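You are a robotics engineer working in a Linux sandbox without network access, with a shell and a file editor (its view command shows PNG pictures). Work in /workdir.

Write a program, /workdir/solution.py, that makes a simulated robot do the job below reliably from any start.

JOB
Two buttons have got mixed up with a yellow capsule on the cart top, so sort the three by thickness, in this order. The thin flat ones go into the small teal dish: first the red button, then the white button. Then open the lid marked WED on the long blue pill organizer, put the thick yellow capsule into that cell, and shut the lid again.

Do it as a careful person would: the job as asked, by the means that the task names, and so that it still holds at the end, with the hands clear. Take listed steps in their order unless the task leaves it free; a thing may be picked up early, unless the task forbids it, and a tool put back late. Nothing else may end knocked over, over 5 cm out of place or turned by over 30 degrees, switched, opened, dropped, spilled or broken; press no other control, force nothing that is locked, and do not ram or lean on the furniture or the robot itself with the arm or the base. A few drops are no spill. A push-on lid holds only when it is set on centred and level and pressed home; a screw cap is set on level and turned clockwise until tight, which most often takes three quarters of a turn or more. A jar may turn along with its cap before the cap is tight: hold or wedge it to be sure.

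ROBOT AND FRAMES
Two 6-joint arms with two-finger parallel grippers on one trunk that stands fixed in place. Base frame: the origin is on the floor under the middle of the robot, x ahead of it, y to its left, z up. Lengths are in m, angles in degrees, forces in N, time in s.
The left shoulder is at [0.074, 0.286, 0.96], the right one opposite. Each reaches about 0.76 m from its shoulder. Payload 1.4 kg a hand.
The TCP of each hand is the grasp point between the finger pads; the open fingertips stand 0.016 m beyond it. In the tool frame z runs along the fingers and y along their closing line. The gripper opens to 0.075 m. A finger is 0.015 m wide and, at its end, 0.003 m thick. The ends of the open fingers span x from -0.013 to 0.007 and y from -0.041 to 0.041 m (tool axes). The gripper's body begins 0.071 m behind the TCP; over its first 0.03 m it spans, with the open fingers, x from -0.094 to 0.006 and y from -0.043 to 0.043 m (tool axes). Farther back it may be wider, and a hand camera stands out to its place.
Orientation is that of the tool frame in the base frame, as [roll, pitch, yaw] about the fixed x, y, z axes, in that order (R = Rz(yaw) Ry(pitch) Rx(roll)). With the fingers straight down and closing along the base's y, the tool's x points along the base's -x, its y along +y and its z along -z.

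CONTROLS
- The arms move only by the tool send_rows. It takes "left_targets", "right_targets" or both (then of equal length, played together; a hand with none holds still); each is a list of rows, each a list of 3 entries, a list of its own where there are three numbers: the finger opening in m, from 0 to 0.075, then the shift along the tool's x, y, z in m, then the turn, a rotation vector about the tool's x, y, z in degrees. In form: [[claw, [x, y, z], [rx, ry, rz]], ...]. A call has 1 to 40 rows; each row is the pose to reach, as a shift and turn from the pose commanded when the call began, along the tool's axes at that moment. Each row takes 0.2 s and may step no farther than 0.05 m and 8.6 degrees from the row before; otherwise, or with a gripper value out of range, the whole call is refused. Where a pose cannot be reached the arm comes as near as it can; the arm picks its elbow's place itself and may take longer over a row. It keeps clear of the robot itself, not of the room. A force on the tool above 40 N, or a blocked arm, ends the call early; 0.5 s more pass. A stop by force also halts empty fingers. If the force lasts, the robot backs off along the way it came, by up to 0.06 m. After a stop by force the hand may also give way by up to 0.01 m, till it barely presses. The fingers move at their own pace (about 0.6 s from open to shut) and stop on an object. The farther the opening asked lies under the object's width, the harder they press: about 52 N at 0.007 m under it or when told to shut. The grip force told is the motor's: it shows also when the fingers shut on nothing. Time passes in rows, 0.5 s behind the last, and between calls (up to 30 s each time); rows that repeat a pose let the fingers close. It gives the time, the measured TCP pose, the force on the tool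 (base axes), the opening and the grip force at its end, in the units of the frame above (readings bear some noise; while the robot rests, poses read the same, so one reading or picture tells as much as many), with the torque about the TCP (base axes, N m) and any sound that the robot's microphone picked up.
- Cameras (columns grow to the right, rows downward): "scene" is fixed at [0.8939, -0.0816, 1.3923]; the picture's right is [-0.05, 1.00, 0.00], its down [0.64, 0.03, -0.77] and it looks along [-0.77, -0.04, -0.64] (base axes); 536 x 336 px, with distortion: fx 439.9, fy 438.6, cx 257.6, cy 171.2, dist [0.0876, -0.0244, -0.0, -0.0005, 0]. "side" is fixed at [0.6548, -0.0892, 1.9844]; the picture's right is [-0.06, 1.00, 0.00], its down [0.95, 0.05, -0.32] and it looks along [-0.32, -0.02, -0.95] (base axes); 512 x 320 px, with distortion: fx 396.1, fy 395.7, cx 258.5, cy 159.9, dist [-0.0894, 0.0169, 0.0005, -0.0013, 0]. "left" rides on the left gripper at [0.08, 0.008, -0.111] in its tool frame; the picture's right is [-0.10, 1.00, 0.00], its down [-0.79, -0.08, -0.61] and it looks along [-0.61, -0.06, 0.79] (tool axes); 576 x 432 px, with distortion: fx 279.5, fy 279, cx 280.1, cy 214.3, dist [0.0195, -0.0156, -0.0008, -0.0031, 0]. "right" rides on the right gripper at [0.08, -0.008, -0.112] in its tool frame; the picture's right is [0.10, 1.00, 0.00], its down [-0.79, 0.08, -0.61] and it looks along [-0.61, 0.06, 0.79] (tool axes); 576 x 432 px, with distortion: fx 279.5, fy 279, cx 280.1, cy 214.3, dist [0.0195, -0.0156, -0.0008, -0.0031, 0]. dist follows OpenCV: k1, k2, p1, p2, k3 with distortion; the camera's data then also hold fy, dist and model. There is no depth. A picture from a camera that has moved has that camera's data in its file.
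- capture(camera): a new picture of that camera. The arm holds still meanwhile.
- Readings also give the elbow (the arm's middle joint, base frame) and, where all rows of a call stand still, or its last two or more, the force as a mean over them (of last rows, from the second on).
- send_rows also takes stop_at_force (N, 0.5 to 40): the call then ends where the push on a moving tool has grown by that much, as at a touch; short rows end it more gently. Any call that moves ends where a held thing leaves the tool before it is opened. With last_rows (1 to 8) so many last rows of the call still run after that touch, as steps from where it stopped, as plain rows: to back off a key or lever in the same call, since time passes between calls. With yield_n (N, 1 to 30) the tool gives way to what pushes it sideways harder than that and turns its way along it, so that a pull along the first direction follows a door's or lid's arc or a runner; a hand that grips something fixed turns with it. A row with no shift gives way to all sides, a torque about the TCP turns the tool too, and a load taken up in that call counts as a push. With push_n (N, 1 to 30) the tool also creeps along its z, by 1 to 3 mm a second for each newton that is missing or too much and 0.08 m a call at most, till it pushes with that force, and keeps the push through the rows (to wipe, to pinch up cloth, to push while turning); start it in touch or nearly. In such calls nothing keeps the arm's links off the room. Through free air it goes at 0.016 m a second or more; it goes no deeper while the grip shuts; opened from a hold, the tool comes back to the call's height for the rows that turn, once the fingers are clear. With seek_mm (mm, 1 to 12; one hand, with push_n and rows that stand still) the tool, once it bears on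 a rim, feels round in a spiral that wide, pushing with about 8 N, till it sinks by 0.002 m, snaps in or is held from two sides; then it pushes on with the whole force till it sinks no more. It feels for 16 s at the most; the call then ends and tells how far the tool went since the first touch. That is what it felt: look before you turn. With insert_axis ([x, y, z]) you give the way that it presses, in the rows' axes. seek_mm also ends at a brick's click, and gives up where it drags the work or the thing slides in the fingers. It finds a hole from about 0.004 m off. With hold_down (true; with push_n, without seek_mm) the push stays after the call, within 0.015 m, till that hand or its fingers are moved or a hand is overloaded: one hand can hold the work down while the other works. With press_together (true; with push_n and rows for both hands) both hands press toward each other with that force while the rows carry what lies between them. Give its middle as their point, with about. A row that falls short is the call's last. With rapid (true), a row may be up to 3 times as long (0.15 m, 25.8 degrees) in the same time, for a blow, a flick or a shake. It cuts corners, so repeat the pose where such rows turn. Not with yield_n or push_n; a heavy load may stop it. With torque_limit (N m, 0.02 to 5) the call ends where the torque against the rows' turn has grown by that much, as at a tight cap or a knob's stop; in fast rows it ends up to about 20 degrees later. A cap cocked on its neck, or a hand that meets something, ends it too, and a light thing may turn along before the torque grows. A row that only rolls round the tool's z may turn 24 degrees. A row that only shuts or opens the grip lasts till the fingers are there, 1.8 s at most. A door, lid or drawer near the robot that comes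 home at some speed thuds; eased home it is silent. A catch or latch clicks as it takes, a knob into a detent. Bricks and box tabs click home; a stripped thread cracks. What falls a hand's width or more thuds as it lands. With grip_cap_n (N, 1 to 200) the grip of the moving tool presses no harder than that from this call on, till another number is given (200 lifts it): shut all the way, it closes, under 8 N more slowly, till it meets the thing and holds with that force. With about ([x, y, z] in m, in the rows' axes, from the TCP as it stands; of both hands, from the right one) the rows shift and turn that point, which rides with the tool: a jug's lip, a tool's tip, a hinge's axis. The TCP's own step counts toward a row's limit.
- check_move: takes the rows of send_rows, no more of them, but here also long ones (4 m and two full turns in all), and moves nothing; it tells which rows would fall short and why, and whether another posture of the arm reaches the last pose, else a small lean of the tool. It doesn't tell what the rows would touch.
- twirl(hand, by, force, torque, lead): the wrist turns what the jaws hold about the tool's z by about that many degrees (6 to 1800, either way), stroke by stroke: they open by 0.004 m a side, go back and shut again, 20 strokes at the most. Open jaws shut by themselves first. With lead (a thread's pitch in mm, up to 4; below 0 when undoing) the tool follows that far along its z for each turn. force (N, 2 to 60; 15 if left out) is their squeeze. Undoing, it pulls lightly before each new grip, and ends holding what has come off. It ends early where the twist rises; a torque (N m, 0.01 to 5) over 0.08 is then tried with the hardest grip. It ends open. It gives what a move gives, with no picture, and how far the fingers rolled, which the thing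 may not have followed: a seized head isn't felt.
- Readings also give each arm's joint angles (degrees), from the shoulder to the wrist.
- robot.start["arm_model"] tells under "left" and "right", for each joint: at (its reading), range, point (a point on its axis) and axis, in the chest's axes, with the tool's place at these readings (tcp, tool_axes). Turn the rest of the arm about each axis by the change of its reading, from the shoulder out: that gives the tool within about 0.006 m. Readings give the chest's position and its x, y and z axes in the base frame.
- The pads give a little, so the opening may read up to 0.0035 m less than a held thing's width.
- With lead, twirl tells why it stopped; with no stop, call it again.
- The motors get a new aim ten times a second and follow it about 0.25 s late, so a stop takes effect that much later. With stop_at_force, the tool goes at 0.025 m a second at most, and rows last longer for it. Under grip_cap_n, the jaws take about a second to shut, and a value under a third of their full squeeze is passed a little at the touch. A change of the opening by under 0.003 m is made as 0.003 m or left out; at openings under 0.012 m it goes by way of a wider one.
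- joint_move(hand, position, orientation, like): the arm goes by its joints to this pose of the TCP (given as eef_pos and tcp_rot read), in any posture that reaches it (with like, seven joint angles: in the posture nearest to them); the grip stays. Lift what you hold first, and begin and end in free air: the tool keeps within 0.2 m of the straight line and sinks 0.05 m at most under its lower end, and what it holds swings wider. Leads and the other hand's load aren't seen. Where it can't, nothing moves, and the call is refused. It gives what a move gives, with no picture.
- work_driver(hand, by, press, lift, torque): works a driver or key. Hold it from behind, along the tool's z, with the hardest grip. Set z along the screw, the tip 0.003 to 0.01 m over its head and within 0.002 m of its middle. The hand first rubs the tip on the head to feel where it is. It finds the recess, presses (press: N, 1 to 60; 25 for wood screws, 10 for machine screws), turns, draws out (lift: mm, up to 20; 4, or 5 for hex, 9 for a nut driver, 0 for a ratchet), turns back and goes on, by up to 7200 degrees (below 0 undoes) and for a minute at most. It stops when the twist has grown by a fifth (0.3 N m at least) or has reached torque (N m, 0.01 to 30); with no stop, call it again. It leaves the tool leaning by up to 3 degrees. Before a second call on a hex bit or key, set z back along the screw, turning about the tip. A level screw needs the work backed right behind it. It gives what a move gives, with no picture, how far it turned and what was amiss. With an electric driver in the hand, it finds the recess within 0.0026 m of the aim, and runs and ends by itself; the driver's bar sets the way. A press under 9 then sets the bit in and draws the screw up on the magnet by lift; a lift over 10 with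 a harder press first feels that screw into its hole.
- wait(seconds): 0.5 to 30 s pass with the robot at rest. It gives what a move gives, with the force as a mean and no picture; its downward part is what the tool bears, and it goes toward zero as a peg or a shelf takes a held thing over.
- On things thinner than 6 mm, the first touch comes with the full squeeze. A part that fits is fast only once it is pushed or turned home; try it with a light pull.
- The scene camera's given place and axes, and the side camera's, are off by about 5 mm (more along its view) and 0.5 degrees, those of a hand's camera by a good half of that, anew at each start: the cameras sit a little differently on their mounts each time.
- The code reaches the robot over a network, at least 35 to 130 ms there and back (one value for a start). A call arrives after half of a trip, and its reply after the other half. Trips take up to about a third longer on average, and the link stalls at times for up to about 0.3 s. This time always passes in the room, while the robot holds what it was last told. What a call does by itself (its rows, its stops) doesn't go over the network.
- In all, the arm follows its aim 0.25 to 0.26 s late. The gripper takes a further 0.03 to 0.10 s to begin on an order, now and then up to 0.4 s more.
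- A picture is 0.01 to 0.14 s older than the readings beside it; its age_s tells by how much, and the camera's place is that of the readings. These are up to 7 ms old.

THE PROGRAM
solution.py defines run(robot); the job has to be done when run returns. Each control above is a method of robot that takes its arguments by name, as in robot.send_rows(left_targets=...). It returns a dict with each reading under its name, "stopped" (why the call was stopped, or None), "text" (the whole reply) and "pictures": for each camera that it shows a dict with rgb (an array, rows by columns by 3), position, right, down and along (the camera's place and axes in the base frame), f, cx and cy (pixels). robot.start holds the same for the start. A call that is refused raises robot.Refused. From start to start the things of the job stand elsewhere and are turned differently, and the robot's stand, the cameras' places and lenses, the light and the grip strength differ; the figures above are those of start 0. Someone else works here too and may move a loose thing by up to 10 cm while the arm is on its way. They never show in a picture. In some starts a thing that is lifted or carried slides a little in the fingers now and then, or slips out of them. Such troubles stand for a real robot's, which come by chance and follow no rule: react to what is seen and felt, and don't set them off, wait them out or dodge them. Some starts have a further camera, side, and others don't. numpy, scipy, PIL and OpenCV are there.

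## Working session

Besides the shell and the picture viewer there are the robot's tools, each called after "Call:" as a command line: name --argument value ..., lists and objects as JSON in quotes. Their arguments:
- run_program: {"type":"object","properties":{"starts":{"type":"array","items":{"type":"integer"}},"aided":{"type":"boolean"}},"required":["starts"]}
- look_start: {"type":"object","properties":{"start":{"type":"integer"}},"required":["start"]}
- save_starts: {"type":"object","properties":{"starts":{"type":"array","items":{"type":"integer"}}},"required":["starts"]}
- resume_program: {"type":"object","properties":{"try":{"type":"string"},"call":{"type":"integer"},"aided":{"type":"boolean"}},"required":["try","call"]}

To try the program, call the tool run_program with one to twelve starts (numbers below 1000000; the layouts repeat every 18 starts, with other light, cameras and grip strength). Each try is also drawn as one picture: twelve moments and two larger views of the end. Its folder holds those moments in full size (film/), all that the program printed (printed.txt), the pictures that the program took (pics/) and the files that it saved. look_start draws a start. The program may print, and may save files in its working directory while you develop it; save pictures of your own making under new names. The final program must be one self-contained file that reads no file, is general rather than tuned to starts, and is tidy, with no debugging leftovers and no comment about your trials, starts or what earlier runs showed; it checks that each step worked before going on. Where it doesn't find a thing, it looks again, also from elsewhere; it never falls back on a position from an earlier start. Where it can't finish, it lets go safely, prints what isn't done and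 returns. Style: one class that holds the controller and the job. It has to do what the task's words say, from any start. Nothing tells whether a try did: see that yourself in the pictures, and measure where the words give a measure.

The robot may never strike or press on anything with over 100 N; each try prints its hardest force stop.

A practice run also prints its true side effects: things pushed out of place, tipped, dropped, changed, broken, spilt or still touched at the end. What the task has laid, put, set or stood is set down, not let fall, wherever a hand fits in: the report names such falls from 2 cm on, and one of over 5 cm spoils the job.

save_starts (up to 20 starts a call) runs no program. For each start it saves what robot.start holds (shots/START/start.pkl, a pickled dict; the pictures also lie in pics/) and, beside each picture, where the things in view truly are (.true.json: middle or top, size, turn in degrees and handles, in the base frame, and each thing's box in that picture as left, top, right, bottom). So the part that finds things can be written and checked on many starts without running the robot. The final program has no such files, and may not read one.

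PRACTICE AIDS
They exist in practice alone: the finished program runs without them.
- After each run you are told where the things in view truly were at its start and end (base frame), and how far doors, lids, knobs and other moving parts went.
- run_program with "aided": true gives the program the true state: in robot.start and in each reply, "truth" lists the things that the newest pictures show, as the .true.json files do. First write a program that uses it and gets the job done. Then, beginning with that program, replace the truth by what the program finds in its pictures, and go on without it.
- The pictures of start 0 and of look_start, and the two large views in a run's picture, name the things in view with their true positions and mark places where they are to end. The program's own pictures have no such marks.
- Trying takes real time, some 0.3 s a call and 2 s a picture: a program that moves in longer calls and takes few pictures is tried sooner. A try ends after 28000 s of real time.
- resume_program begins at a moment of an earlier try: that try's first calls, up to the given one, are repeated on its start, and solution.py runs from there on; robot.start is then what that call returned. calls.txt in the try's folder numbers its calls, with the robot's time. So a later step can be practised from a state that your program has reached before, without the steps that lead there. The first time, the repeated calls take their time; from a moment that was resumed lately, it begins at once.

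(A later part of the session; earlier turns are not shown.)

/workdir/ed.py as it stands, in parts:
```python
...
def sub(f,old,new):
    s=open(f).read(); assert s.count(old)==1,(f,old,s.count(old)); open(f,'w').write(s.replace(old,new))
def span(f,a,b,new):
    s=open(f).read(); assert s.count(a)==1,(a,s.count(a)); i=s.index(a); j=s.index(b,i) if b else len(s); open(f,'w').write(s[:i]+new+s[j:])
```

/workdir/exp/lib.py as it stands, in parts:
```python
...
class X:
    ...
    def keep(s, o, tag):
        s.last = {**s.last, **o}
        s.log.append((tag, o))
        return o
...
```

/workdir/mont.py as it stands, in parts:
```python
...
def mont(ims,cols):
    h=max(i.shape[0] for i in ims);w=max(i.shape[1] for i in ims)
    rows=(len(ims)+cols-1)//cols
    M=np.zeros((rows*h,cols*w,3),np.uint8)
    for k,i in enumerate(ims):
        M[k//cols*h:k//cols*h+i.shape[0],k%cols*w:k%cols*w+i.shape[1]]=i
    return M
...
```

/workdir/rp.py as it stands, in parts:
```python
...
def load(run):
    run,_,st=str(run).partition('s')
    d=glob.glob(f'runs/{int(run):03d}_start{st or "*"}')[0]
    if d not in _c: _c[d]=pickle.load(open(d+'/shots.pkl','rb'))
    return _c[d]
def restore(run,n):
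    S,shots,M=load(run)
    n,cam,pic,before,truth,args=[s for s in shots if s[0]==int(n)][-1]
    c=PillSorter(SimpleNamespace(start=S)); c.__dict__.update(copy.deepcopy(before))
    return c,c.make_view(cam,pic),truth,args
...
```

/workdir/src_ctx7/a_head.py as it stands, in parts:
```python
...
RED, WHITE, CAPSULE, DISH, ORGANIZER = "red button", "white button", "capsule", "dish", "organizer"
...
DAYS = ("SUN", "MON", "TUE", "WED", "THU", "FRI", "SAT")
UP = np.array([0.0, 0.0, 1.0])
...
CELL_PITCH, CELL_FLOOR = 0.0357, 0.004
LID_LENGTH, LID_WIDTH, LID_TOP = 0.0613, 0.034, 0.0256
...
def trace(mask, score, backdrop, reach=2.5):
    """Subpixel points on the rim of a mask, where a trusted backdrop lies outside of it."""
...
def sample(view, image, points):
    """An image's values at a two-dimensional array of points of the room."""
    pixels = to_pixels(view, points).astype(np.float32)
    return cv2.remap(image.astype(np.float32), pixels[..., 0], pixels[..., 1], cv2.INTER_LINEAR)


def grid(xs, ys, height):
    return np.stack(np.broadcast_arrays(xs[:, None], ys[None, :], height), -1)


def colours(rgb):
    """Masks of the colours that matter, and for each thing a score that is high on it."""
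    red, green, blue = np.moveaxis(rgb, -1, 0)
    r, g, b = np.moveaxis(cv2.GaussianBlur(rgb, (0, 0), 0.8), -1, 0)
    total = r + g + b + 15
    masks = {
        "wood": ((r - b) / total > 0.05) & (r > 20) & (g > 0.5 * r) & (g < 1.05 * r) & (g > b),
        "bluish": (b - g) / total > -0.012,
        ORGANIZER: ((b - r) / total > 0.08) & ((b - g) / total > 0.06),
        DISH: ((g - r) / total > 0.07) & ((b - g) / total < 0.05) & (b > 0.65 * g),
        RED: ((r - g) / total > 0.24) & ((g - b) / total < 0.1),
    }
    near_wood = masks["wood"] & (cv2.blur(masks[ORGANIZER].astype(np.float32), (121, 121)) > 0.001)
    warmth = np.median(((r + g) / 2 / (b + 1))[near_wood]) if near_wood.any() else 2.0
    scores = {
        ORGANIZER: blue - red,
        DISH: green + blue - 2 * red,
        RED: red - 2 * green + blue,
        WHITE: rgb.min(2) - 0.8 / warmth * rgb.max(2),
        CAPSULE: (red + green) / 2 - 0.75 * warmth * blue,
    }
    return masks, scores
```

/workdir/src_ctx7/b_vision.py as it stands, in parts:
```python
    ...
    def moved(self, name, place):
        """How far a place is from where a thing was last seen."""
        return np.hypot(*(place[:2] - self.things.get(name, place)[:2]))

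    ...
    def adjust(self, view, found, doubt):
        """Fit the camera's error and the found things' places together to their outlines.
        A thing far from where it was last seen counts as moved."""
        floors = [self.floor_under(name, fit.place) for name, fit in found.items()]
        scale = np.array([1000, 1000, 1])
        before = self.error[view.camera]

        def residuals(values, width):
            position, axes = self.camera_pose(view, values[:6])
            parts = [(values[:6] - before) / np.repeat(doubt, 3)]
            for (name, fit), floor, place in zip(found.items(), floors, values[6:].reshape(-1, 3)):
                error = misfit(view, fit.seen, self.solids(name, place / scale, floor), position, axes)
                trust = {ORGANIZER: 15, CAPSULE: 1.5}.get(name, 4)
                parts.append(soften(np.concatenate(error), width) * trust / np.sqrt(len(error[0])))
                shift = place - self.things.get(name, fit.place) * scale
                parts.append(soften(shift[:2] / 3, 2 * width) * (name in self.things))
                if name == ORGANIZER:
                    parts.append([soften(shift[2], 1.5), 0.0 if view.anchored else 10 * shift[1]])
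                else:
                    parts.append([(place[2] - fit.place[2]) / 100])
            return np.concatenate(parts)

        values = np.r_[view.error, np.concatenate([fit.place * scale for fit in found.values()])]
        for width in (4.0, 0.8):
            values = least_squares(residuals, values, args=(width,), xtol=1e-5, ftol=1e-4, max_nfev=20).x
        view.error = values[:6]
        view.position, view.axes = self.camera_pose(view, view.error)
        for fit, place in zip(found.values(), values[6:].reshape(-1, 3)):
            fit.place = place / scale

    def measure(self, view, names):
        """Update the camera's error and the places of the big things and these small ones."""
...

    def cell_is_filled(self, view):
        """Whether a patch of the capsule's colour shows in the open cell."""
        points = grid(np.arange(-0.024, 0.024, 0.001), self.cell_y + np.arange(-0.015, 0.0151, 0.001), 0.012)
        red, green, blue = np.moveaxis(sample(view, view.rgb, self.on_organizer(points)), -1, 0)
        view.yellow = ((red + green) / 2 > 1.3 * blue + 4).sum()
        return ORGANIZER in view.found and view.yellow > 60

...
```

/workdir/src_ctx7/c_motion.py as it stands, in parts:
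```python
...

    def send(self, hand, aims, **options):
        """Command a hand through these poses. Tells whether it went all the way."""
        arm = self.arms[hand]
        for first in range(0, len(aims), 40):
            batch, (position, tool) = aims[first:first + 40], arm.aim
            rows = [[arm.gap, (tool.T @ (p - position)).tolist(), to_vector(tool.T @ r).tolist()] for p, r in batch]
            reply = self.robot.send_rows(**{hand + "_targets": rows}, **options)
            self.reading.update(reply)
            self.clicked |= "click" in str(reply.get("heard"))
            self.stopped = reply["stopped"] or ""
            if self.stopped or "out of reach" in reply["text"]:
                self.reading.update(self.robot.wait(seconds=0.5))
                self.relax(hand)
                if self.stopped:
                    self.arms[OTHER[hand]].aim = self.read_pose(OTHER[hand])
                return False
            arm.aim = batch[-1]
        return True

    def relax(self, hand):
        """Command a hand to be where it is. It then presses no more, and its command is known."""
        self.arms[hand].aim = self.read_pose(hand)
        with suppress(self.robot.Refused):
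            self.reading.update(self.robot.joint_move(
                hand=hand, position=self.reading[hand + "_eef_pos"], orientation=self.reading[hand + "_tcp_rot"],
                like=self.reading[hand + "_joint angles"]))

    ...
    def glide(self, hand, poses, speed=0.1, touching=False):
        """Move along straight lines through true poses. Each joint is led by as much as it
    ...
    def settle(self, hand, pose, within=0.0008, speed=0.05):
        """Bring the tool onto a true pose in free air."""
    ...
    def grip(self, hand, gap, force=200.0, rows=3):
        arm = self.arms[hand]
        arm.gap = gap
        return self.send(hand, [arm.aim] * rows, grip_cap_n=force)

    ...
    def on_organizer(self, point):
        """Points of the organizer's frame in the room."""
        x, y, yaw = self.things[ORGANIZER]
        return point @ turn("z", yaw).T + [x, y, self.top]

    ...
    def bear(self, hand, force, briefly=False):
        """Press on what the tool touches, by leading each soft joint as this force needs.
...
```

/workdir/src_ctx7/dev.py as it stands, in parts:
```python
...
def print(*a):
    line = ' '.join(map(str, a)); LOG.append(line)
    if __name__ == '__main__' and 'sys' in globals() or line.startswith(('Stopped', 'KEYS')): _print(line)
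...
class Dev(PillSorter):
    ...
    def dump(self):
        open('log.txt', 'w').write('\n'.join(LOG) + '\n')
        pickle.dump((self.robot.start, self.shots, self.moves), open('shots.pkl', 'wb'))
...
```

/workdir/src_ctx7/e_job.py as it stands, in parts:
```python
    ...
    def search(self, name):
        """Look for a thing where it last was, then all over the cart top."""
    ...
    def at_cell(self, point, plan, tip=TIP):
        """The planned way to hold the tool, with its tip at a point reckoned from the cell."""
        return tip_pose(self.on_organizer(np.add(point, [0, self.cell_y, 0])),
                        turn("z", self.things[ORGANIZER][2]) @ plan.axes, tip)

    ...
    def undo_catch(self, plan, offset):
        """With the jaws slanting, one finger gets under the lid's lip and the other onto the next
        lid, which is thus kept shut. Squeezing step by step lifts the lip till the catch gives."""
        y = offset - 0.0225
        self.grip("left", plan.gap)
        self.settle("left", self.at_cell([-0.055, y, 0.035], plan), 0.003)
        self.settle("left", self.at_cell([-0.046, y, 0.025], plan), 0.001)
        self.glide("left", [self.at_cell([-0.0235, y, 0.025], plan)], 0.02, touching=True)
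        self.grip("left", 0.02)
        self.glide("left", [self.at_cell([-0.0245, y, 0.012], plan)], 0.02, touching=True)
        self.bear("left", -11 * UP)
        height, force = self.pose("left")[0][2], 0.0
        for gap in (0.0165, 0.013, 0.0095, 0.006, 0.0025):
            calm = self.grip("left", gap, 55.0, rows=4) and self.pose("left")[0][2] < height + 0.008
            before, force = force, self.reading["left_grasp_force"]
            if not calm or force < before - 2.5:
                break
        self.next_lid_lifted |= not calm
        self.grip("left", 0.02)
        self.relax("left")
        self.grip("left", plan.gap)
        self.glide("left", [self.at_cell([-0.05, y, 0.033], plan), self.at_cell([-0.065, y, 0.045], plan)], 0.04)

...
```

View /workdir/view/a.png

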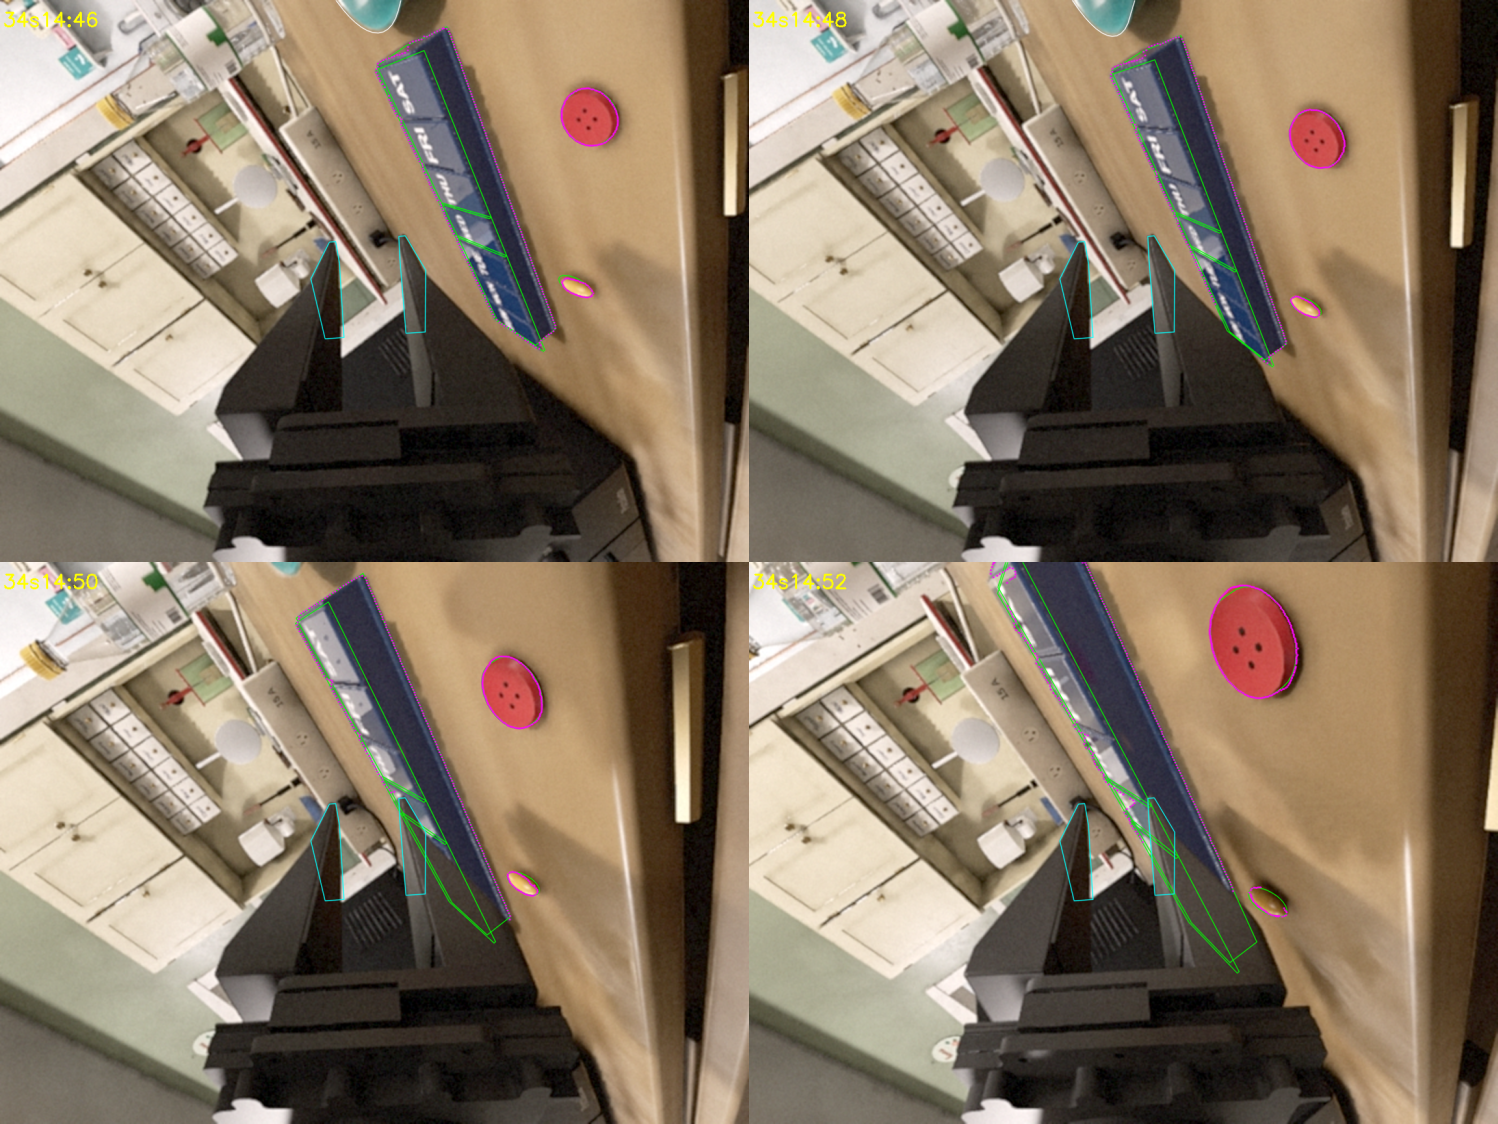

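```bash
cd /workdir; for s in 7 10 15 17; do echo "## $s"; sed -n '/== undo/,/== swing/p' runs/033_start$s/log.txt | grep -E "grip|bear|\|" | cut -c1-150 | sed 's/left grip//' | head -14; done; echo; grep -B7 -A4 "#181 |" runs/033_start15/log.txt | cut -c1-190;  grep -B7 -A4 "#158 |" runs/033_start17/log.txt | cut -c1-190
```

```text
## 7
#75  (0.026,) -> 0.026 0.0 tip [-74.3 -53.9  57.6] org [([0.498, 0.07, 0.812], -90.0, 0)] lid [-0.0] 
#79  (0.02,) -> 0.0202 1.5 tip [-26.4 -22.8  21.5] org [([0.499, 0.07, 0.812], -90.0, 0)] lid [-0.0] 
#81 bear left [ -0.  -0. -11.] F [1.5, -1.4, 9.2] tip [-25.9 -25.   17.2] org [([0.503, 0.069, 0.812], -92.0, 0)] lid [-0.0] 
#82  (0.0165, 55.0) -> 0.0176 5.9 tip [-25.3 -25.9  18.3] org [([0.504, 0.069, 0.812], -92.0, 0)] lid [-0.0] 
   #83 |  stopped in row 4 (left hand): the held thing left the tool; the commanded pose is now the  
#85  (0.013, 55.0) -> 0.0132 0.1 tip [-22.9 -26.3  25.3] org [([0.507, 0.068, 0.812], -94.0, 0)] lid [10.5] 
#86  (0.02,) -> 0.0202 0.0 tip [-22.9 -26.3  25.2] org [([0.507, 0.068, 0.812], -94.0, 0)] lid [10.5] 
#88  (0.026,) -> 0.0262 0.1 tip [-23.1 -26.4  25.2] org [([0.507, 0.068, 0.812], -94.0, 0)] lid [10.4] 
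## 10
#91  (0.026,) -> 0.0259 0.1 tip [-76.8 -53.3  59.1] org [([0.44, 0.07, 0.812], -90.0, 0)] lid [-0.0] 
#97  (0.02,) -> 0.02 0.2 tip [-27.5 -21.3  21.2] org [([0.441, 0.07, 0.812], -90.0, 0)] lid [0.0] 
#99 bear left [ -0.  -0. -11.] F [0.4, 1.8, 7.9] tip [-27.2 -23.4  10.7] org [([0.441, 0.07, 0.812], -90.0, 0)] lid [-0.0] 
#100  (0.0165, 55.0) -> 0.017 3.3 tip [-26.2 -24.2  11.9] org [([0.441, 0.07, 0.812], -90.0, 0)] lid [-0.0] 
   #101 |  stopped in row 3 (left hand): the held thing left the tool; the commanded pose is now the  
#103  (0.013, 55.0) -> 0.0115 0.1 tip [-24.  -25.8  16.9] org [([0.443, 0.07, 0.812], -91.0, 0)] lid [6.8] 
#104  (0.02,) -> 0.0204 0.1 tip [-23.9 -25.7  16.9] org [([0.443, 0.07, 0.812], -91.0, 0)] lid [6.8] 
#106  (0.026,) -> 0.0266 0.1 tip [-23.8 -25.6  16.9] org [([0.443, 0.07, 0.812], -91.0, 0)] lid [6.7] 
## 15
#110  (0.026,) -> 0.0256 0.1 tip [-67.6 -52.9  50.3] org [([0.52, 0.103, 0.812], -90.0, 0)] lid [-0.0] 
#115  (0.02,) -> 0.0199 1.2 tip [-25.7 -24.4  25.2] org [([0.524, 0.103, 0.812], -91.0, 0)] lid [-0.0] 
#117 bear left [ -0.  -0. -11.] F [2.5, -2.8, 7.9] tip [-25.3 -27.8  20.1] org [([0.528, 0.101, 0.812], -93.0, 0)] lid [-0.0] 
#118  (0.0165, 55.0) -> 0.017 4.5 tip [-25.5 -27.6  21.3] org [([0.529, 0.101, 0.812], -93.0, 0)] lid [-0.0] 
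#119  (0.013, 55.0) -> 0.0138 4.2 tip [-25.3 -27.9  22.4] org [([0.53, 0.101, 0.812], -94.0, 0)] lid [-0.0] 
   #120 |  stopped in row 4 (left hand): the held thing left the tool; the commanded pose is now the  
#122  (0.0095, 55.0) -> 0.0085 59.7 tip [-23.9 -27.7  29.9] org [([0.53, 0.101, 0.812], -94.0, 0)] lid [8.5] 
#123  (0.02,) -> 0.0204 0.1 tip [-23.9 -28.2  30.3] org [([0.531, 0.101, 0.812], -94.0, 0)] lid [10.5] 
#125  (0.026,) -> 0.0264 0.1 tip [-23.8 -28.1  30.3] org [([0.531, 0.101, 0.812], -94.0, 0)] lid [10.4] 
## 17
#84  (0.026,) -> 0.0265 0.0 tip [-74.4 -52.   63. ] org [([0.45, 0.021, 0.812], -90.0, 0)] lid [-0.0] 
#89  (0.02,) -> 0.0206 0.0 tip [-23.4 -21.2  22.4] org [([0.451, 0.021, 0.812], -90.0, 0)] lid [-0.0] 
#91 bear left [ -0.  -0. -11.] F [-1.6, 0.4, 9.3] tip [-23.9 -23.1  14.7] org [([0.451, 0.021, 0.812], -90.0, 0)] lid [-0.0] 
#92  (0.0165, 55.0) -> 0.017 4.4 tip [-23.3 -24.4  16.2] org [([0.452, 0.021, 0.812], -91.0, 0)] lid [-0.0] 
#93  (0.013, 55.0) -> 0.0146 8.3 tip [-22.8 -24.5  16.6] org [([0.453, 0.021, 0.812], -91.0, 0)] lid [0.0] 
#94  (0.0095, 55.0) -> 0.0107 7.4 tip [-21.9 -24.7  18.4] org [([0.455, 0.02, 0.812], -92.0, 0)] lid [8.8] 
#95  (0.006, 55.0) -> 0.01 26.9 tip [-22.7 -25.3  18. ] org [([0.455, 0.02, 0.812], -92.0, 0)] lid [8.3] 
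#96  (0.0025, 55.0) -> 0.0099 26.5 tip [-22.5 -25.4  18. ] org [([0.455, 0.02, 0.812], -92.0, 0)] lid [8.1] 
#97  (0.02,) -> 0.0206 3.1 tip [-24.2 -24.4  14.6] org [([0.455, 0.02, 0.812], -92.0, 0)] lid [8.1] 
#99  (0.026,) -> 0.026 0.1 tip [-22.1 -24.7  17.7] org [([0.455, 0.02, 0.812], -92.0, 0)] lid [8.0] 

#177 look left err [ 3.   6.  -4.4  0.5  3.1 -0.5] A org[ 7.7 -2.1]
   LID 102 org [([0.531, 0.101, 0.812], -94.0, 0)] lid [100.9] 
   plan left {'gap': 0.0, 'room': 0.109, 'merit': 8.4, 'left_over': 15.527} lean 30 head -5
== lower_lid #177
#178 left grip (0.0, 20.0) -> 0.0 5.7 tip [-17.9  -0.2 120.6] org [([0.531, 0.101, 0.812], -94.0, 0)] lid [100.9] 
#179 t=414.4 left tip to [612.9  92.9 113.6] miss [-0.3  1.2 -8.4] 1.0deg F [-3.4, 2.2, -2.0] 
#180 look left err [ 0.9  6.9 -6.6  0.6  1.5 -0.6] A org[15.9 -2.9]
   #181 |  stopped in row 7 (left hand): the force on the tool passed its limit at 40 N (the readings 
#183 relax left F [-6.6, 3.2, -1.3] org [([0.531, 0.101, 0.812], -94.0, 0)] lid [94.8] 
#183 t=418.4 left tip to [621.1  92.   98.6] miss [-23.6   7.5 -35. ] 6.2deg F [-6.6, 3.2, -1.3] NOT OK
#184 t=424.6 left tip to [535.2  99.   41. ] miss [1.2 3.3 0.1] 0.4deg F [4.7, -2.0, -0.4] 
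== press_lid 0.0 inf #184
#151 t=378.0 left tip to [449.2  25.6  50.6] miss [-0.  -0.7  2.3] 0.2deg F [-3.8, 3.4, -0.7] 
#152 t=379.7 left tip to [449.2  25.6  50.6] miss [ 0.2  1.3 -1.6] 0.4deg F [0.4, -0.3, 1.7] 
#153 t=381.3 left tip to [449.2  25.6  50.6] miss [-0.6  0.4 -1.3] 0.3deg F [-4.8, 3.3, -0.2] 
#154 t=383.7 left tip to [449.2  25.6  30.6] miss [-0.4  0.2  7.1] 0.3deg F [-1.4, 0.6, 5.0] 
#155 bear left [ 0.6 -0.  -5. ] F [0.0, -0.2, 8.1] tip [-14.1   1.3  36.6] org [([0.456, 0.021, 0.812], -92.0, 0)] lid [3.2] 
#156 bear left [ 1.1 -0.  -9. ] F [-2.0, -0.5, 10.7] tip [-14.4   1.5  35.9] org [([0.456, 0.021, 0.812], -92.0, 0)] lid [2.9] 
#157 bear left [  1.6  -0.1 -13. ] F [-3.3, 1.6, 14.4] tip [-14.6   1.7  34.5] org [([0.456, 0.021, 0.812], -92.0, 0)] lid [2.4] 
   #158 |  stopped in row 2 (left hand): the force on the tool passed its limit at 40 N (the readings click
#160 relax left F [-0.5, 0.3, -0.5] org [([0.456, 0.021, 0.812], -92.0, 0)] lid [-0.0] 
#160 bear left [  2.   -0.1 -17. ] F [-0.5, 0.3, -0.5] tip [-12.1  -0.4  37.1] org [([0.456, 0.021, 0.812], -92.0, 0)] lid [-0.0] 
#161 bear left [ 0.4 -0.  -3. ] F [0.6, -0.9, 5.8] tip [-12.9   0.8  35. ] org [([0.456, 0.021, 0.812], -92.0, 0)] lid [-0.0] 
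#162 t=396.4 left tip to [449.8  25.8  85. ] miss [ 0.6  0.2 -2.6] 0.3deg F [-1.1, -0.3, -2.3] 
```

```bash
cd /workdir; grep -E "^ *(179|180|181|182|183|184)\b" runs/033_start15/calls.txt | cut -c1-400; ls runs/033_start15 | grep -v "^o[0-9]"; cat > /tmp/a.py <<'EOF'
exec(open('rp.py').read().split("if __name__")[0])
S,shots,M=load('33s15')
for m in M:
    if 176<=m[0]<=186: print(m[0],m[1],'aim',m[2],'q',m[3],'F',m[5])
print(np.array(S['arm_model']['left']['range']))
EOF
python /tmp/a.py; python rp.py 33s15:177,180 | grep -v "^  "
```

```text
179 414.4 s send_rows
180 414.4 s capture
181 416.6 s send_rows
182 417.6 s wait
183 418.4 s joint_move
184 424.6 s send_rows
calls.txt
film
film.png
log.txt
pics
printed.txt
shots.pkl
solution.py
176 left aim [24.7 48.9 41.6 72.5 97.4 25. ] q [24.8 49.9 41.4 72.3 97.7 24.8] F [ 2.3 -0.8 -0.1  0.  -0.  -0. ]
178 left aim [24.7 48.9 41.6 72.5 97.4 25. ] q [24.8 50.  41.  72.5 97.5 24.9] F [ 6.  -2.3  1.8  0.  -0.   0. ]
179 left aim [ 22.8  60.9  27.5  60.3 100.2  16.1] q [22.9 61.4 27.1 60.8 99.9 16.3] F [-3.4  2.2 -2.  -0.1  0.   0. ]
183 left aim [22.9 67.  23.4 65.2 99.4 16.2] q [22.9 66.2 24.9 64.7 99.3 16.2] F [-6.6  3.2 -1.3  0.  -0.   0. ]
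184 left aim [ 25.8  37.8  82.5  28.8 101.2  19.2] q [ 25.6  38.7  82.2  29.2 100.9  18.9] F [ 4.7 -2.  -0.4  0.   0.1 -0. ]
185 left aim [ 25.8  36.8  81.9  31.1 101.2  19.3] q [ 25.6  37.7  82.3  30.6 100.9  19.1] F [ 1.3 -0.9 -1.8 -0.  -0.  -0. ]
186 left aim [ 26.2  37.3  80.9  31.5 100.5  19.3] q [ 26.   37.6  81.7  30.9 100.5  19.2] F [-2.   0.6 -2.4 -0.  -0.   0. ]
[[-148.  173.]
 [ -88.  118.]
 [   0.    0.]
 [   2.  175.]
 [ -88.   88.]
 [   2.  178.]
 [-118.  118.]]
33s15 177 left err [ 3.   6.  -4.4  0.5  3.1 -0.5] A org[ 7.7 -2.1]
33s15 180 left err [ 0.9  6.9 -6.6  0.6  1.5 -0.6] A org[15.9 -2.9]
```

View /workdir/view/a.png

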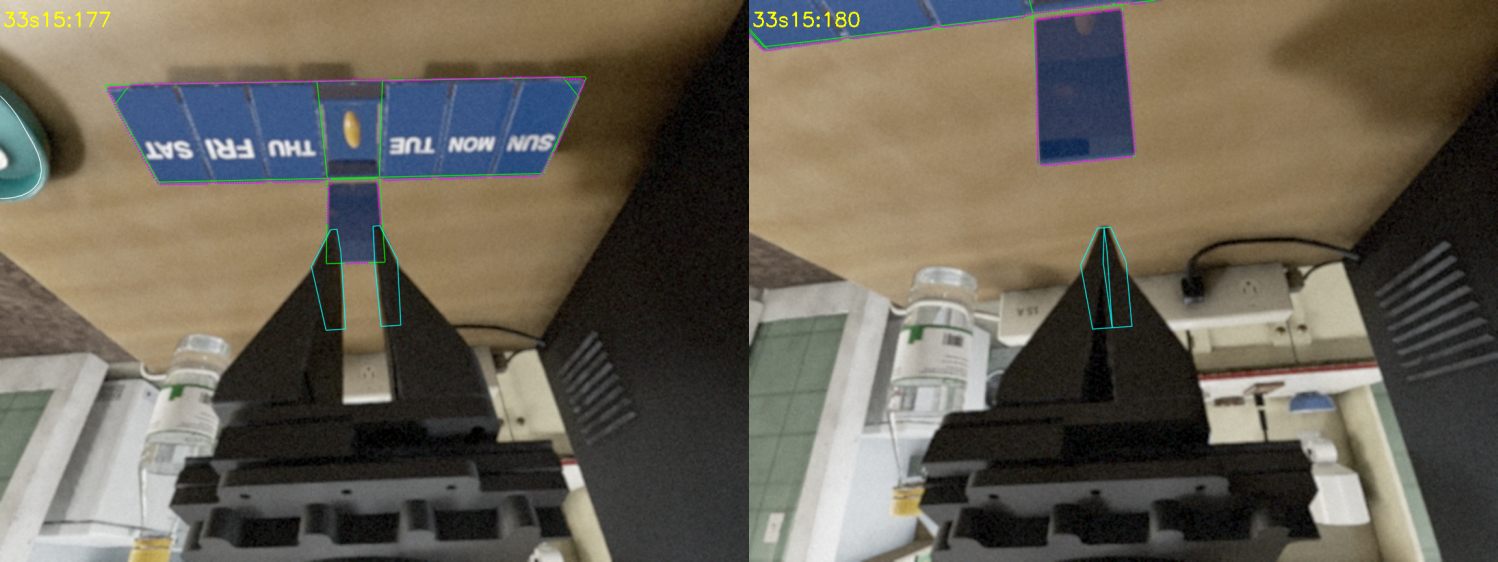

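```bash
cd /workdir; python - <<'EOF'
import glob,re,numpy as np
for f in sorted(glob.glob('runs/0[23]*_start*/log.txt')):
    last={}; sec=''
    for l in open(f):
        if l.startswith('=='): sec=l.strip()
        m=re.match(r'\s+#(\d+) AT (.*) \[(.*)\] (.*)',l)
        if m:
            p=np.array(eval(m[3])); n=m[2]
            if n in last and np.hypot(*(p-last[n])[:2])>0.02 and p[2]<0.815 and (('button' not in n and 'capsule' not in n) or ('pick_up' in sec and last[n][2]<0.81)):
                print(f.split('/')[1],m[1],n,last[n],p,sec)
            last[n]=p
EOF
grep -n "FILLED" runs/0[23]*_start*/log.txt | cut -c1-110
```

```text
029_start7 87 morning pill organizer [0.51  0.069 0.822] [0.486 0.066 0.812] == undo_catch 0.0 #73
033_start10 10 coat button [ 0.367 -0.038  0.802] [ 0.541 -0.085  0.802] == pick_up red button #6
033_start14 10 coat button [ 0.382 -0.186  0.802] [ 0.386 -0.152  0.802] == pick_up red button #6
runs/024_start0/log.txt:178:   FILLED True 173 [([0.47, -0.028, 0.809], 175.0)]
runs/024_start1/log.txt:186:   FILLED True 185 [([0.48, 0.104, 0.809], 159.0)]
runs/024_start3/log.txt:222:   FILLED True 180 [([0.507, 0.016, 0.809], -3.0)]
runs/027_start2/log.txt:215:   FILLED True 176 [([0.479, 0.056, 0.808], -12.0)]
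runs/027_start4/log.txt:195:   FILLED True 164 [([0.476, 0.124, 0.809], -176.0)]
runs/027_start5/log.txt:184:   FILLED True 140 [([0.481, 0.094, 0.809], -173.0)]
runs/027_start6/log.txt:182:   FILLED True 160 [([0.476, 0.197, 0.809], 172.0)]
runs/029_start10/log.txt:368:   FILLED True 173 [([0.457, 0.076, 0.809], 174.0)]
runs/029_start11/log.txt:207:   FILLED True 171 [([0.455, 0.076, 0.809], -174.0)]
runs/029_start12/log.txt:275:   FILLED True 160 [([0.494, 0.076, 0.809], -6.0)]
runs/029_start13/log.txt:198:   FILLED True 174 [([0.508, 0.118, 0.809], -3.0)]
runs/029_start7/log.txt:249:   FILLED True 169 [([0.523, 0.064, 0.809], 167.0)]
runs/033_start10/log.txt:213:   FILLED True 179 [([0.439, 0.071, 0.809], 171.0)]
runs/033_start14/log.txt:485:   FILLED False 37 [([0.537, -0.048, 0.809], 144.0)]
runs/033_start15/log.txt:249:   FILLED True 162 [([0.531, 0.101, 0.809], -178.0)]
runs/033_start16/log.txt:205:   FILLED True 169 [([0.53, 0.074, 0.809], 10.0)]
runs/033_start17/log.txt:212:   FILLED True 157 [([0.457, 0.022, 0.809], -14.0)]
runs/033_start7/log.txt:189:   FILLED True 171 [([0.508, 0.069, 0.809], 177.0)]
runs/033_start8/log.txt:203:   FILLED True 164 [([0.478, 0.114, 0.809], -7.0)]
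```

```bash
cd /workdir; grep -B2 FILLED runs/033_start14/log.txt | cut -c1-160; n=$(grep -B1 FILLED runs/033_start14/log.txt | head -1 | sed 's/^#\([0-9]*\).*/\1/'); python rp.py 33s14:$n | grep -v "^  "
```

```text
#375 t=843.3 left tip to [548.  -68.2 110. ] miss [ 0.6 -0.2  1.9] 1.1deg F [6.2, -5.1, 1.8] 
#376 look left err [-11.   16.7 -12.2   3.7   2.2   1.9] A org[-10.5   3.3]
   FILLED False 37 [([0.537, -0.048, 0.809], 144.0)]
33s14 376 left err [-11.   16.7 -12.2   3.7   2.2   1.9] A org[-10.5   3.3]
```

View /workdir/view/a.png

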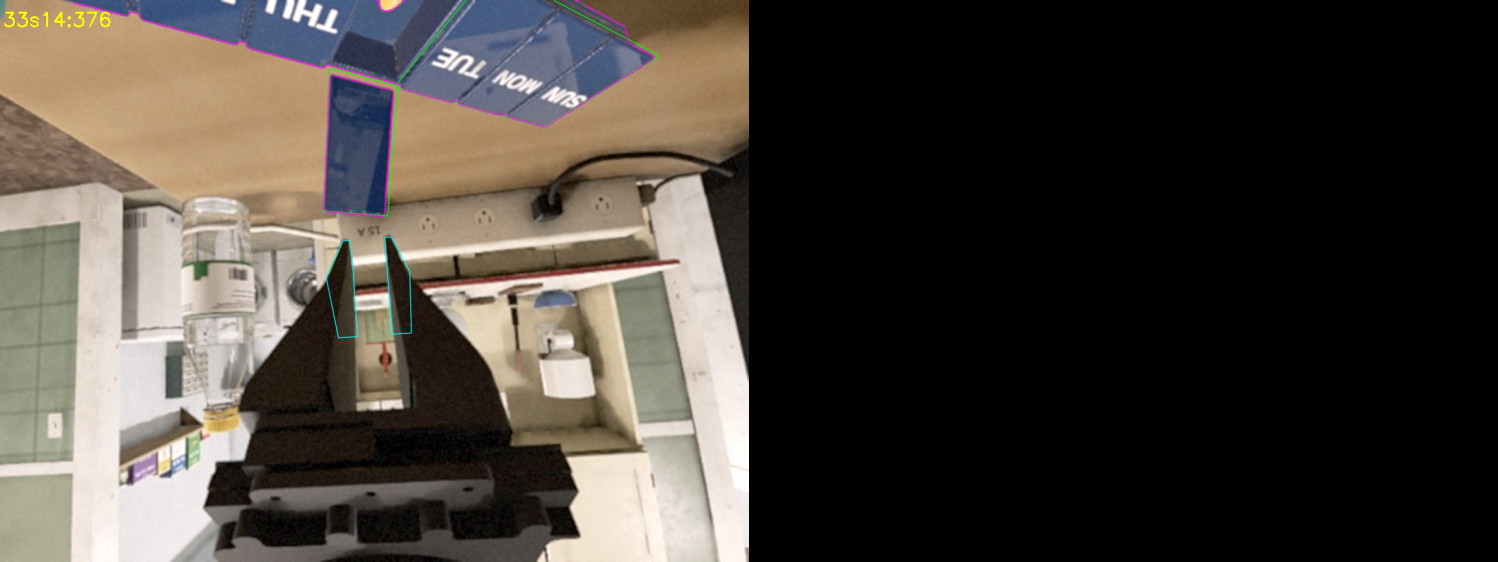

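```bash
cd /workdir; grep -h -m2 "click" runs/033_start1[06]/log.txt | cut -c1-220; cat > /tmp/a.py <<'EOF'
exec(open('rp.py').read().split("if __name__")[0])
for r in ('34s14','34s7','33s16'):
    S,shots,M=load(r); out=[]
    for s in shots:
        if s[1]=='scene': continue
        c,v,t,a=restore(r,s[0]); out.append((s[0],s[1][0],round((v.position[2]-c.top)*1000)))
    print(r,out)
EOF
python /tmp/a.py
```

```text
   #160 | ['heard: click']  click
   #159 | ['heard: click']  click
34s14 [(3, 'r', 232), (6, 'r', 151), (10, 'l', 233), (13, 'l', 149), (15, 'l', 229), (17, 'l', 231), (20, 'l', 152), (22, 'l', 129), (41, 'l', 231), (43, 'l', 212), (46, 'l', 143), (48, 'l', 120), (50, 'l', 85), (52, 'l', 67)]
34s7 [(3, 'r', 201), (6, 'r', 144), (10, 'l', 234), (13, 'l', 147), (15, 'l', 224), (17, 'l', 228), (19, 'l', 230), (23, 'l', 147), (25, 'l', 116), (27, 'l', 86), (29, 'l', 66)]
33s16 [(3, 'r', 194), (6, 'r', 153), (8, 'r', 216), (11, 'r', 117), (13, 'r', 98), (25, 'r', 80), (32, 'r', 224), (34, 'r', 234), (37, 'r', 151), (39, 'r', 130), (47, 'r', 148), (53, 'r', 236), (56, 'l', 232), (59, 'l', 146), (62, 'l', 147), (64, 'l', 227), (66, 'l', 218), (72, 'l', 80), (81, 'l', 77), (100, 'l', 68), (115, 'l', 207), (117, 'l', 222), (120, 'l', 146), (122, 'l', 122), (132, 'l', 122), (135, 'l', 124), (144, 'l', 189), (146, 'l', 208), (149, 'l', 174)]
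```

```bash
cd /workdir; cat > /tmp/e.py <<'EOF'
from ed import *
sub(V,'''        A thing far from where it was last seen counts as moved."""
''','''        A thing far from where it was last seen counts as moved. Grazing views tell less."""
        grazing = view.position[2] < self.top + 0.1
''')
sub(V,'{ORGANIZER: 15, CAPSULE: 1.5}','{ORGANIZER: 5 if grazing else 15, CAPSULE: 1.5}')
# readings
sub(M,'''            reply = self.robot.send_rows(**{hand + "_targets": rows}, **options)
            self.reading.update(reply)
            self.clicked |= "click" in str(reply.get("heard"))
''','''            reply = self.note(self.robot.send_rows(**{hand + "_targets": rows}, **options))
''')
sub(M,'self.reading.update(self.robot.wait(seconds=0.5))','self.note(self.robot.wait(seconds=0.5))')
sub(M,'self.reading.update(self.robot.joint_move(','self.note(self.robot.joint_move(')
sub(M,'''    def send(self''','''    def note(self, reply):
        self.reading.update(reply)
        self.clicked |= "click" in str(reply.get("heard"))
        return reply

    def send(self''')
# catch
span(J,'        y = offset - 0.0225','        self.bear("left", -11 * UP)','''        y = offset - 0.02
        self.grip("left", plan.gap)
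        self.settle("left", self.at_cell([-0.058, y, 0.037], plan), 0.003)
        self.settle("left", self.at_cell([-0.049, y, 0.027], plan), 0.001)
        self.glide("left", [self.at_cell([-0.0265, y, 0.027], plan)], 0.02, touching=True)
        self.grip("left", 0.02)
        self.glide("left", [self.at_cell([-0.0275, y, 0.016], plan)], 0.02, touching=True)
''')
EOF
cat ed.py; PYTHONPATH=. python /tmp/e.py; sed -n '/def undo_catch/,/def swing_lid/p' src/e_job.py
```

```text
H,I,V,M,P,J,D=['src/'+f for f in 'a_head.py a_init.py b_vision.py c_motion.py d_plan.py e_job.py dev.py'.split()]
def sub(f,old,new):
    s=open(f).read(); assert s.count(old)==1,(f,old,s.count(old)); open(f,'w').write(s.replace(old,new))
def span(f,a,b,new):
    s=open(f).read(); assert s.count(a)==1,(a,s.count(a)); i=s.index(a); j=s.index(b,i) if b else len(s); open(f,'w').write(s[:i]+new+s[j:])
    def undo_catch(self, plan, offset):
        """With the jaws slanting, one finger gets under the lid's lip and the other onto the next
        lid, which is thus kept shut. Squeezing step by step lifts the lip till the catch gives."""
        y = offset - 0.02
        self.grip("left", plan.gap)
        self.settle("left", self.at_cell([-0.058, y, 0.037], plan), 0.003)
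        self.settle("left", self.at_cell([-0.049, y, 0.027], plan), 0.001)
        self.glide("left", [self.at_cell([-0.0265, y, 0.027], plan)], 0.02, touching=True)
        self.grip("left", 0.02)
        self.glide("left", [self.at_cell([-0.0275, y, 0.016], plan)], 0.02, touching=True)
        self.bear("left", -11 * UP)
        height, force = self.pose("left")[0][2], 0.0
        for gap in (0.0165, 0.013, 0.0095, 0.006, 0.0025):
            calm = self.grip("left", gap, 55.0, rows=4) and self.pose("left")[0][2] < height + 0.008
            before, force = force, self.reading["left_grasp_force"]
            if not calm or force < before - 2.5:
                break
        self.next_lid_lifted |= not calm
        self.grip("left", 0.02)
        self.relax("left")
        self.grip("left", plan.gap)
        self.glide("left", [self.at_cell([-0.05, y, 0.033], plan), self.at_cell([-0.065, y, 0.045], plan)], 0.04)

    def swing_lid(self, plan):
```

```bash
cd /workdir; cat > /tmp/a.py <<'EOF'
exec(open('rp.py').read().split("if __name__")[0])
import re
L=[]
for f in sorted(glob.glob('runs/0[23]*_start*/log.txt')):
    t=open(f).read(); m=re.search(r'#(\d+) look left.*\n   LID 0',t)
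    if m and int(f[5:8])>=24: L.append((f'{int(f[5:8])}s{f.split("start")[1].split("/")[0]}',int(m[1])))
ims=[];keep=[]
for r,n in L:
    try: c,v,t,a=restore(r,n); c.measure(v,())
    except Exception as e: print(r,n,e); continue
    pts=c.on_organizer(grid(np.arange(0.025,-0.036,-0.0005),np.arange(0.126,-0.126,-0.0005),LID_TOP))
    ims.append(sample(v,v.rgb,pts)[:,:,::-1].astype(np.uint8)); keep.append((r,n))
pickle.dump(keep,open('/tmp/lids.pkl','wb'))
print(len(ims)); cv2.imwrite('view/a.png',mont(ims[:24],3))
EOF
python /tmp/a.py | grep -v "^  "
```

```text
24
```

View /workdir/view/a.png

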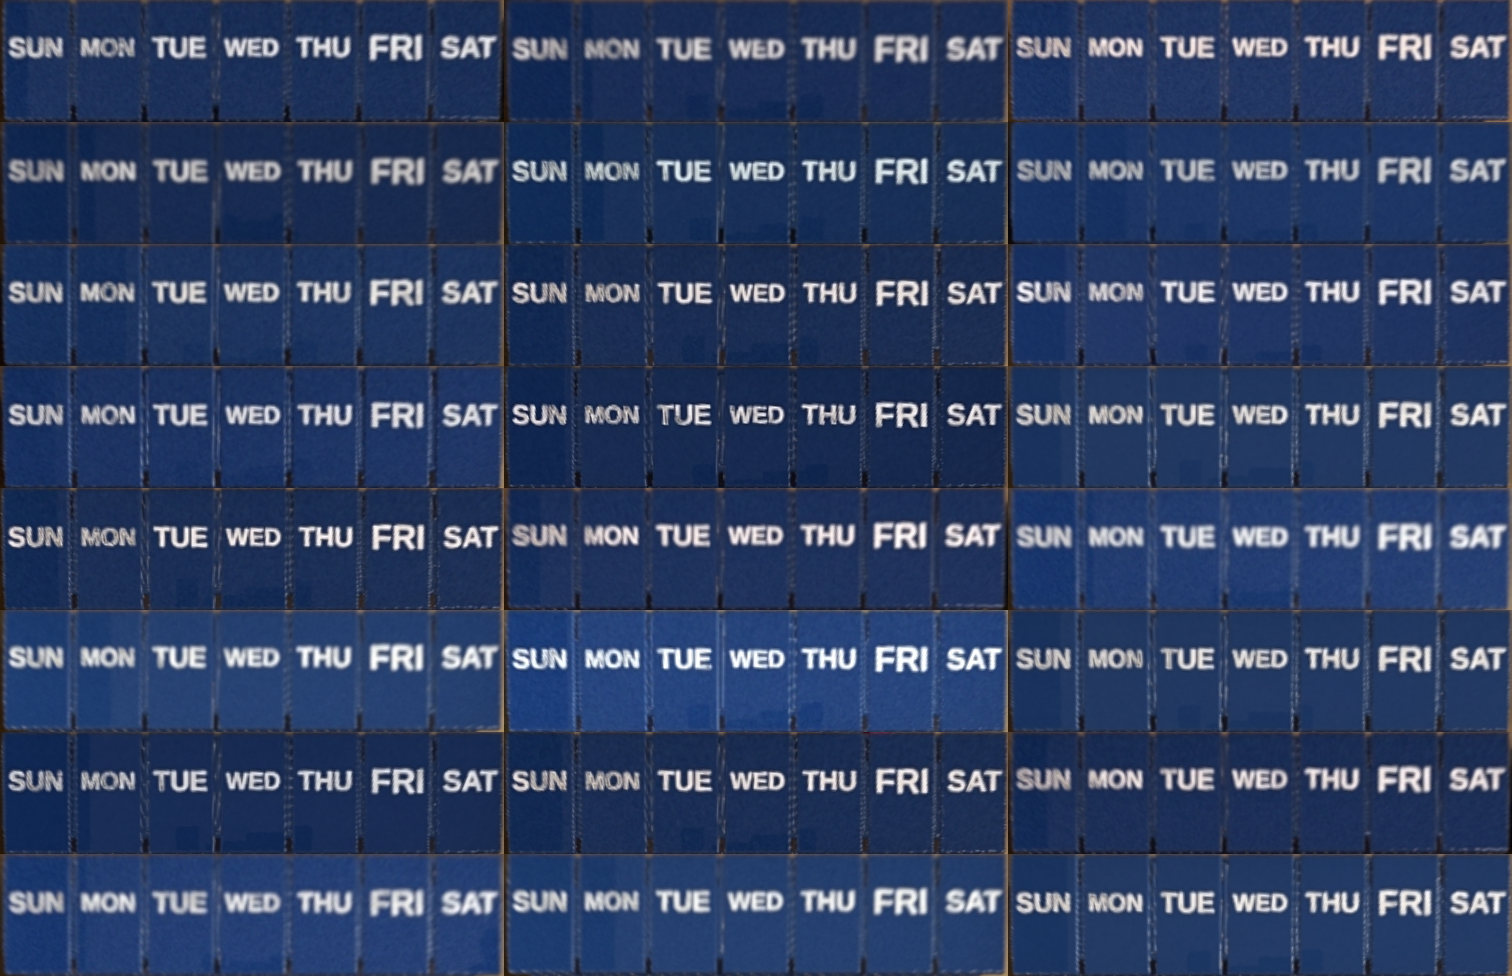

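```bash
cd /workdir; cat > /tmp/e.py <<'EOF'
from ed import *
sub(H,'''def colours(rgb):''','''def lettering(word):
    """A word in bold capitals, as large as a lid's label at two pixels a millimetre."""
    canvas = cv2.putText(np.zeros((80, 200), np.uint8), word, (10, 60), cv2.FONT_HERSHEY_SIMPLEX, 2, 255, 8)
    left, upper, width, height = cv2.boundingRect(canvas)
    letters = cv2.resize(canvas[upper:upper + height, left:left + width], (54, 20), interpolation=cv2.INTER_AREA)
    return cv2.GaussianBlur(np.pad(letters, 2).astype(np.float32), (0, 0), 1)


def colours(rgb):''')
sub(V,'''    def cell_is_filled(self''','''    def read_labels(self, view):
        """Find the WED cell by matching the row of labels with the days of the week."""
        cells, across = CELL_PITCH * np.arange(3, -4, -1), np.arange(0.018, -0.018, -0.0005)
        lids = [sample(view, view.rgb[..., 0], self.on_organizer(grid(across, y + across, LID_TOP))) for y in cells]
        match = np.array([[cv2.matchTemplate(lid, lettering(day), cv2.TM_CCOEFF_NORMED).max() for lid in lids]
                          for day in DAYS])
        first = max(range(7), key=lambda day: np.trace(np.roll(match, -day, 0)))
        self.cell_y = cells[DAYS.index("WED") - first]
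        view.match = match

    def cell_is_filled(self''')
EOF
PYTHONPATH=. python /tmp/e.py; cat > /tmp/a.py <<'EOF'
exec(open('rp.py').read().split("if __name__")[0])
np.set_printoptions(precision=2)
for r,n in pickle.load(open('/tmp/lids.pkl','rb')):
    c,v,t,a=restore(r,n); c.measure(v,()); c.read_labels(v)
    s=np.array([np.trace(np.roll(v.match,-d,0))/7 for d in range(7)])
    print(r,c.cell_y,round(s[0],2),round(s[1:].max(),2),v.match.argmax(0), v.match[3].argmax())
EOF
python /tmp/a.py | grep -v "^  "
```

```text
24s0 0.0 0.84 0.47 [0 1 2 3 4 5 6] 3
24s1 0.0 0.81 0.46 [0 1 2 3 4 5 6] 3
24s3 0.0 0.84 0.47 [0 1 2 3 4 5 6] 3
27s2 0.0 0.82 0.48 [0 1 2 3 4 5 6] 3
27s4 0.0 0.85 0.47 [0 1 2 3 4 5 6] 3
27s5 0.0 0.83 0.48 [0 1 2 3 4 5 6] 3
27s6 0.0 0.84 0.47 [0 1 2 3 4 5 6] 3
29s10 0.0 0.86 0.46 [0 1 2 3 4 5 6] 3
29s11 0.0 0.85 0.47 [0 1 2 3 4 5 6] 3
29s12 0.0 0.85 0.46 [0 1 2 3 4 5 6] 3
29s13 0.0 0.84 0.45 [0 1 2 3 4 5 6] 3
29s7 0.0 0.85 0.46 [0 1 2 3 4 5 6] 3
33s10 0.0 0.86 0.45 [0 1 2 3 4 5 6] 3
33s14 0.0 0.83 0.47 [0 1 2 3 4 5 6] 3
33s15 0.0 0.82 0.47 [0 1 2 3 4 5 6] 3
33s16 0.0 0.83 0.47 [0 1 2 3 4 5 6] 3
33s17 0.0 0.84 0.47 [0 1 2 3 4 5 6] 3
33s7 0.0 0.84 0.47 [0 1 2 3 4 5 6] 3
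33s8 0.0 0.85 0.46 [0 1 2 3 4 5 6] 3
34s10 0.0 0.86 0.46 [0 1 2 3 4 5 6] 3
34s14 0.0 0.84 0.47 [0 1 2 3 4 5 6] 3
34s15 0.0 0.81 0.46 [0 1 2 3 4 5 6] 3
34s16 0.0 0.83 0.47 [0 1 2 3 4 5 6] 3
34s7 0.0 0.85 0.47 [0 1 2 3 4 5 6] 3
```

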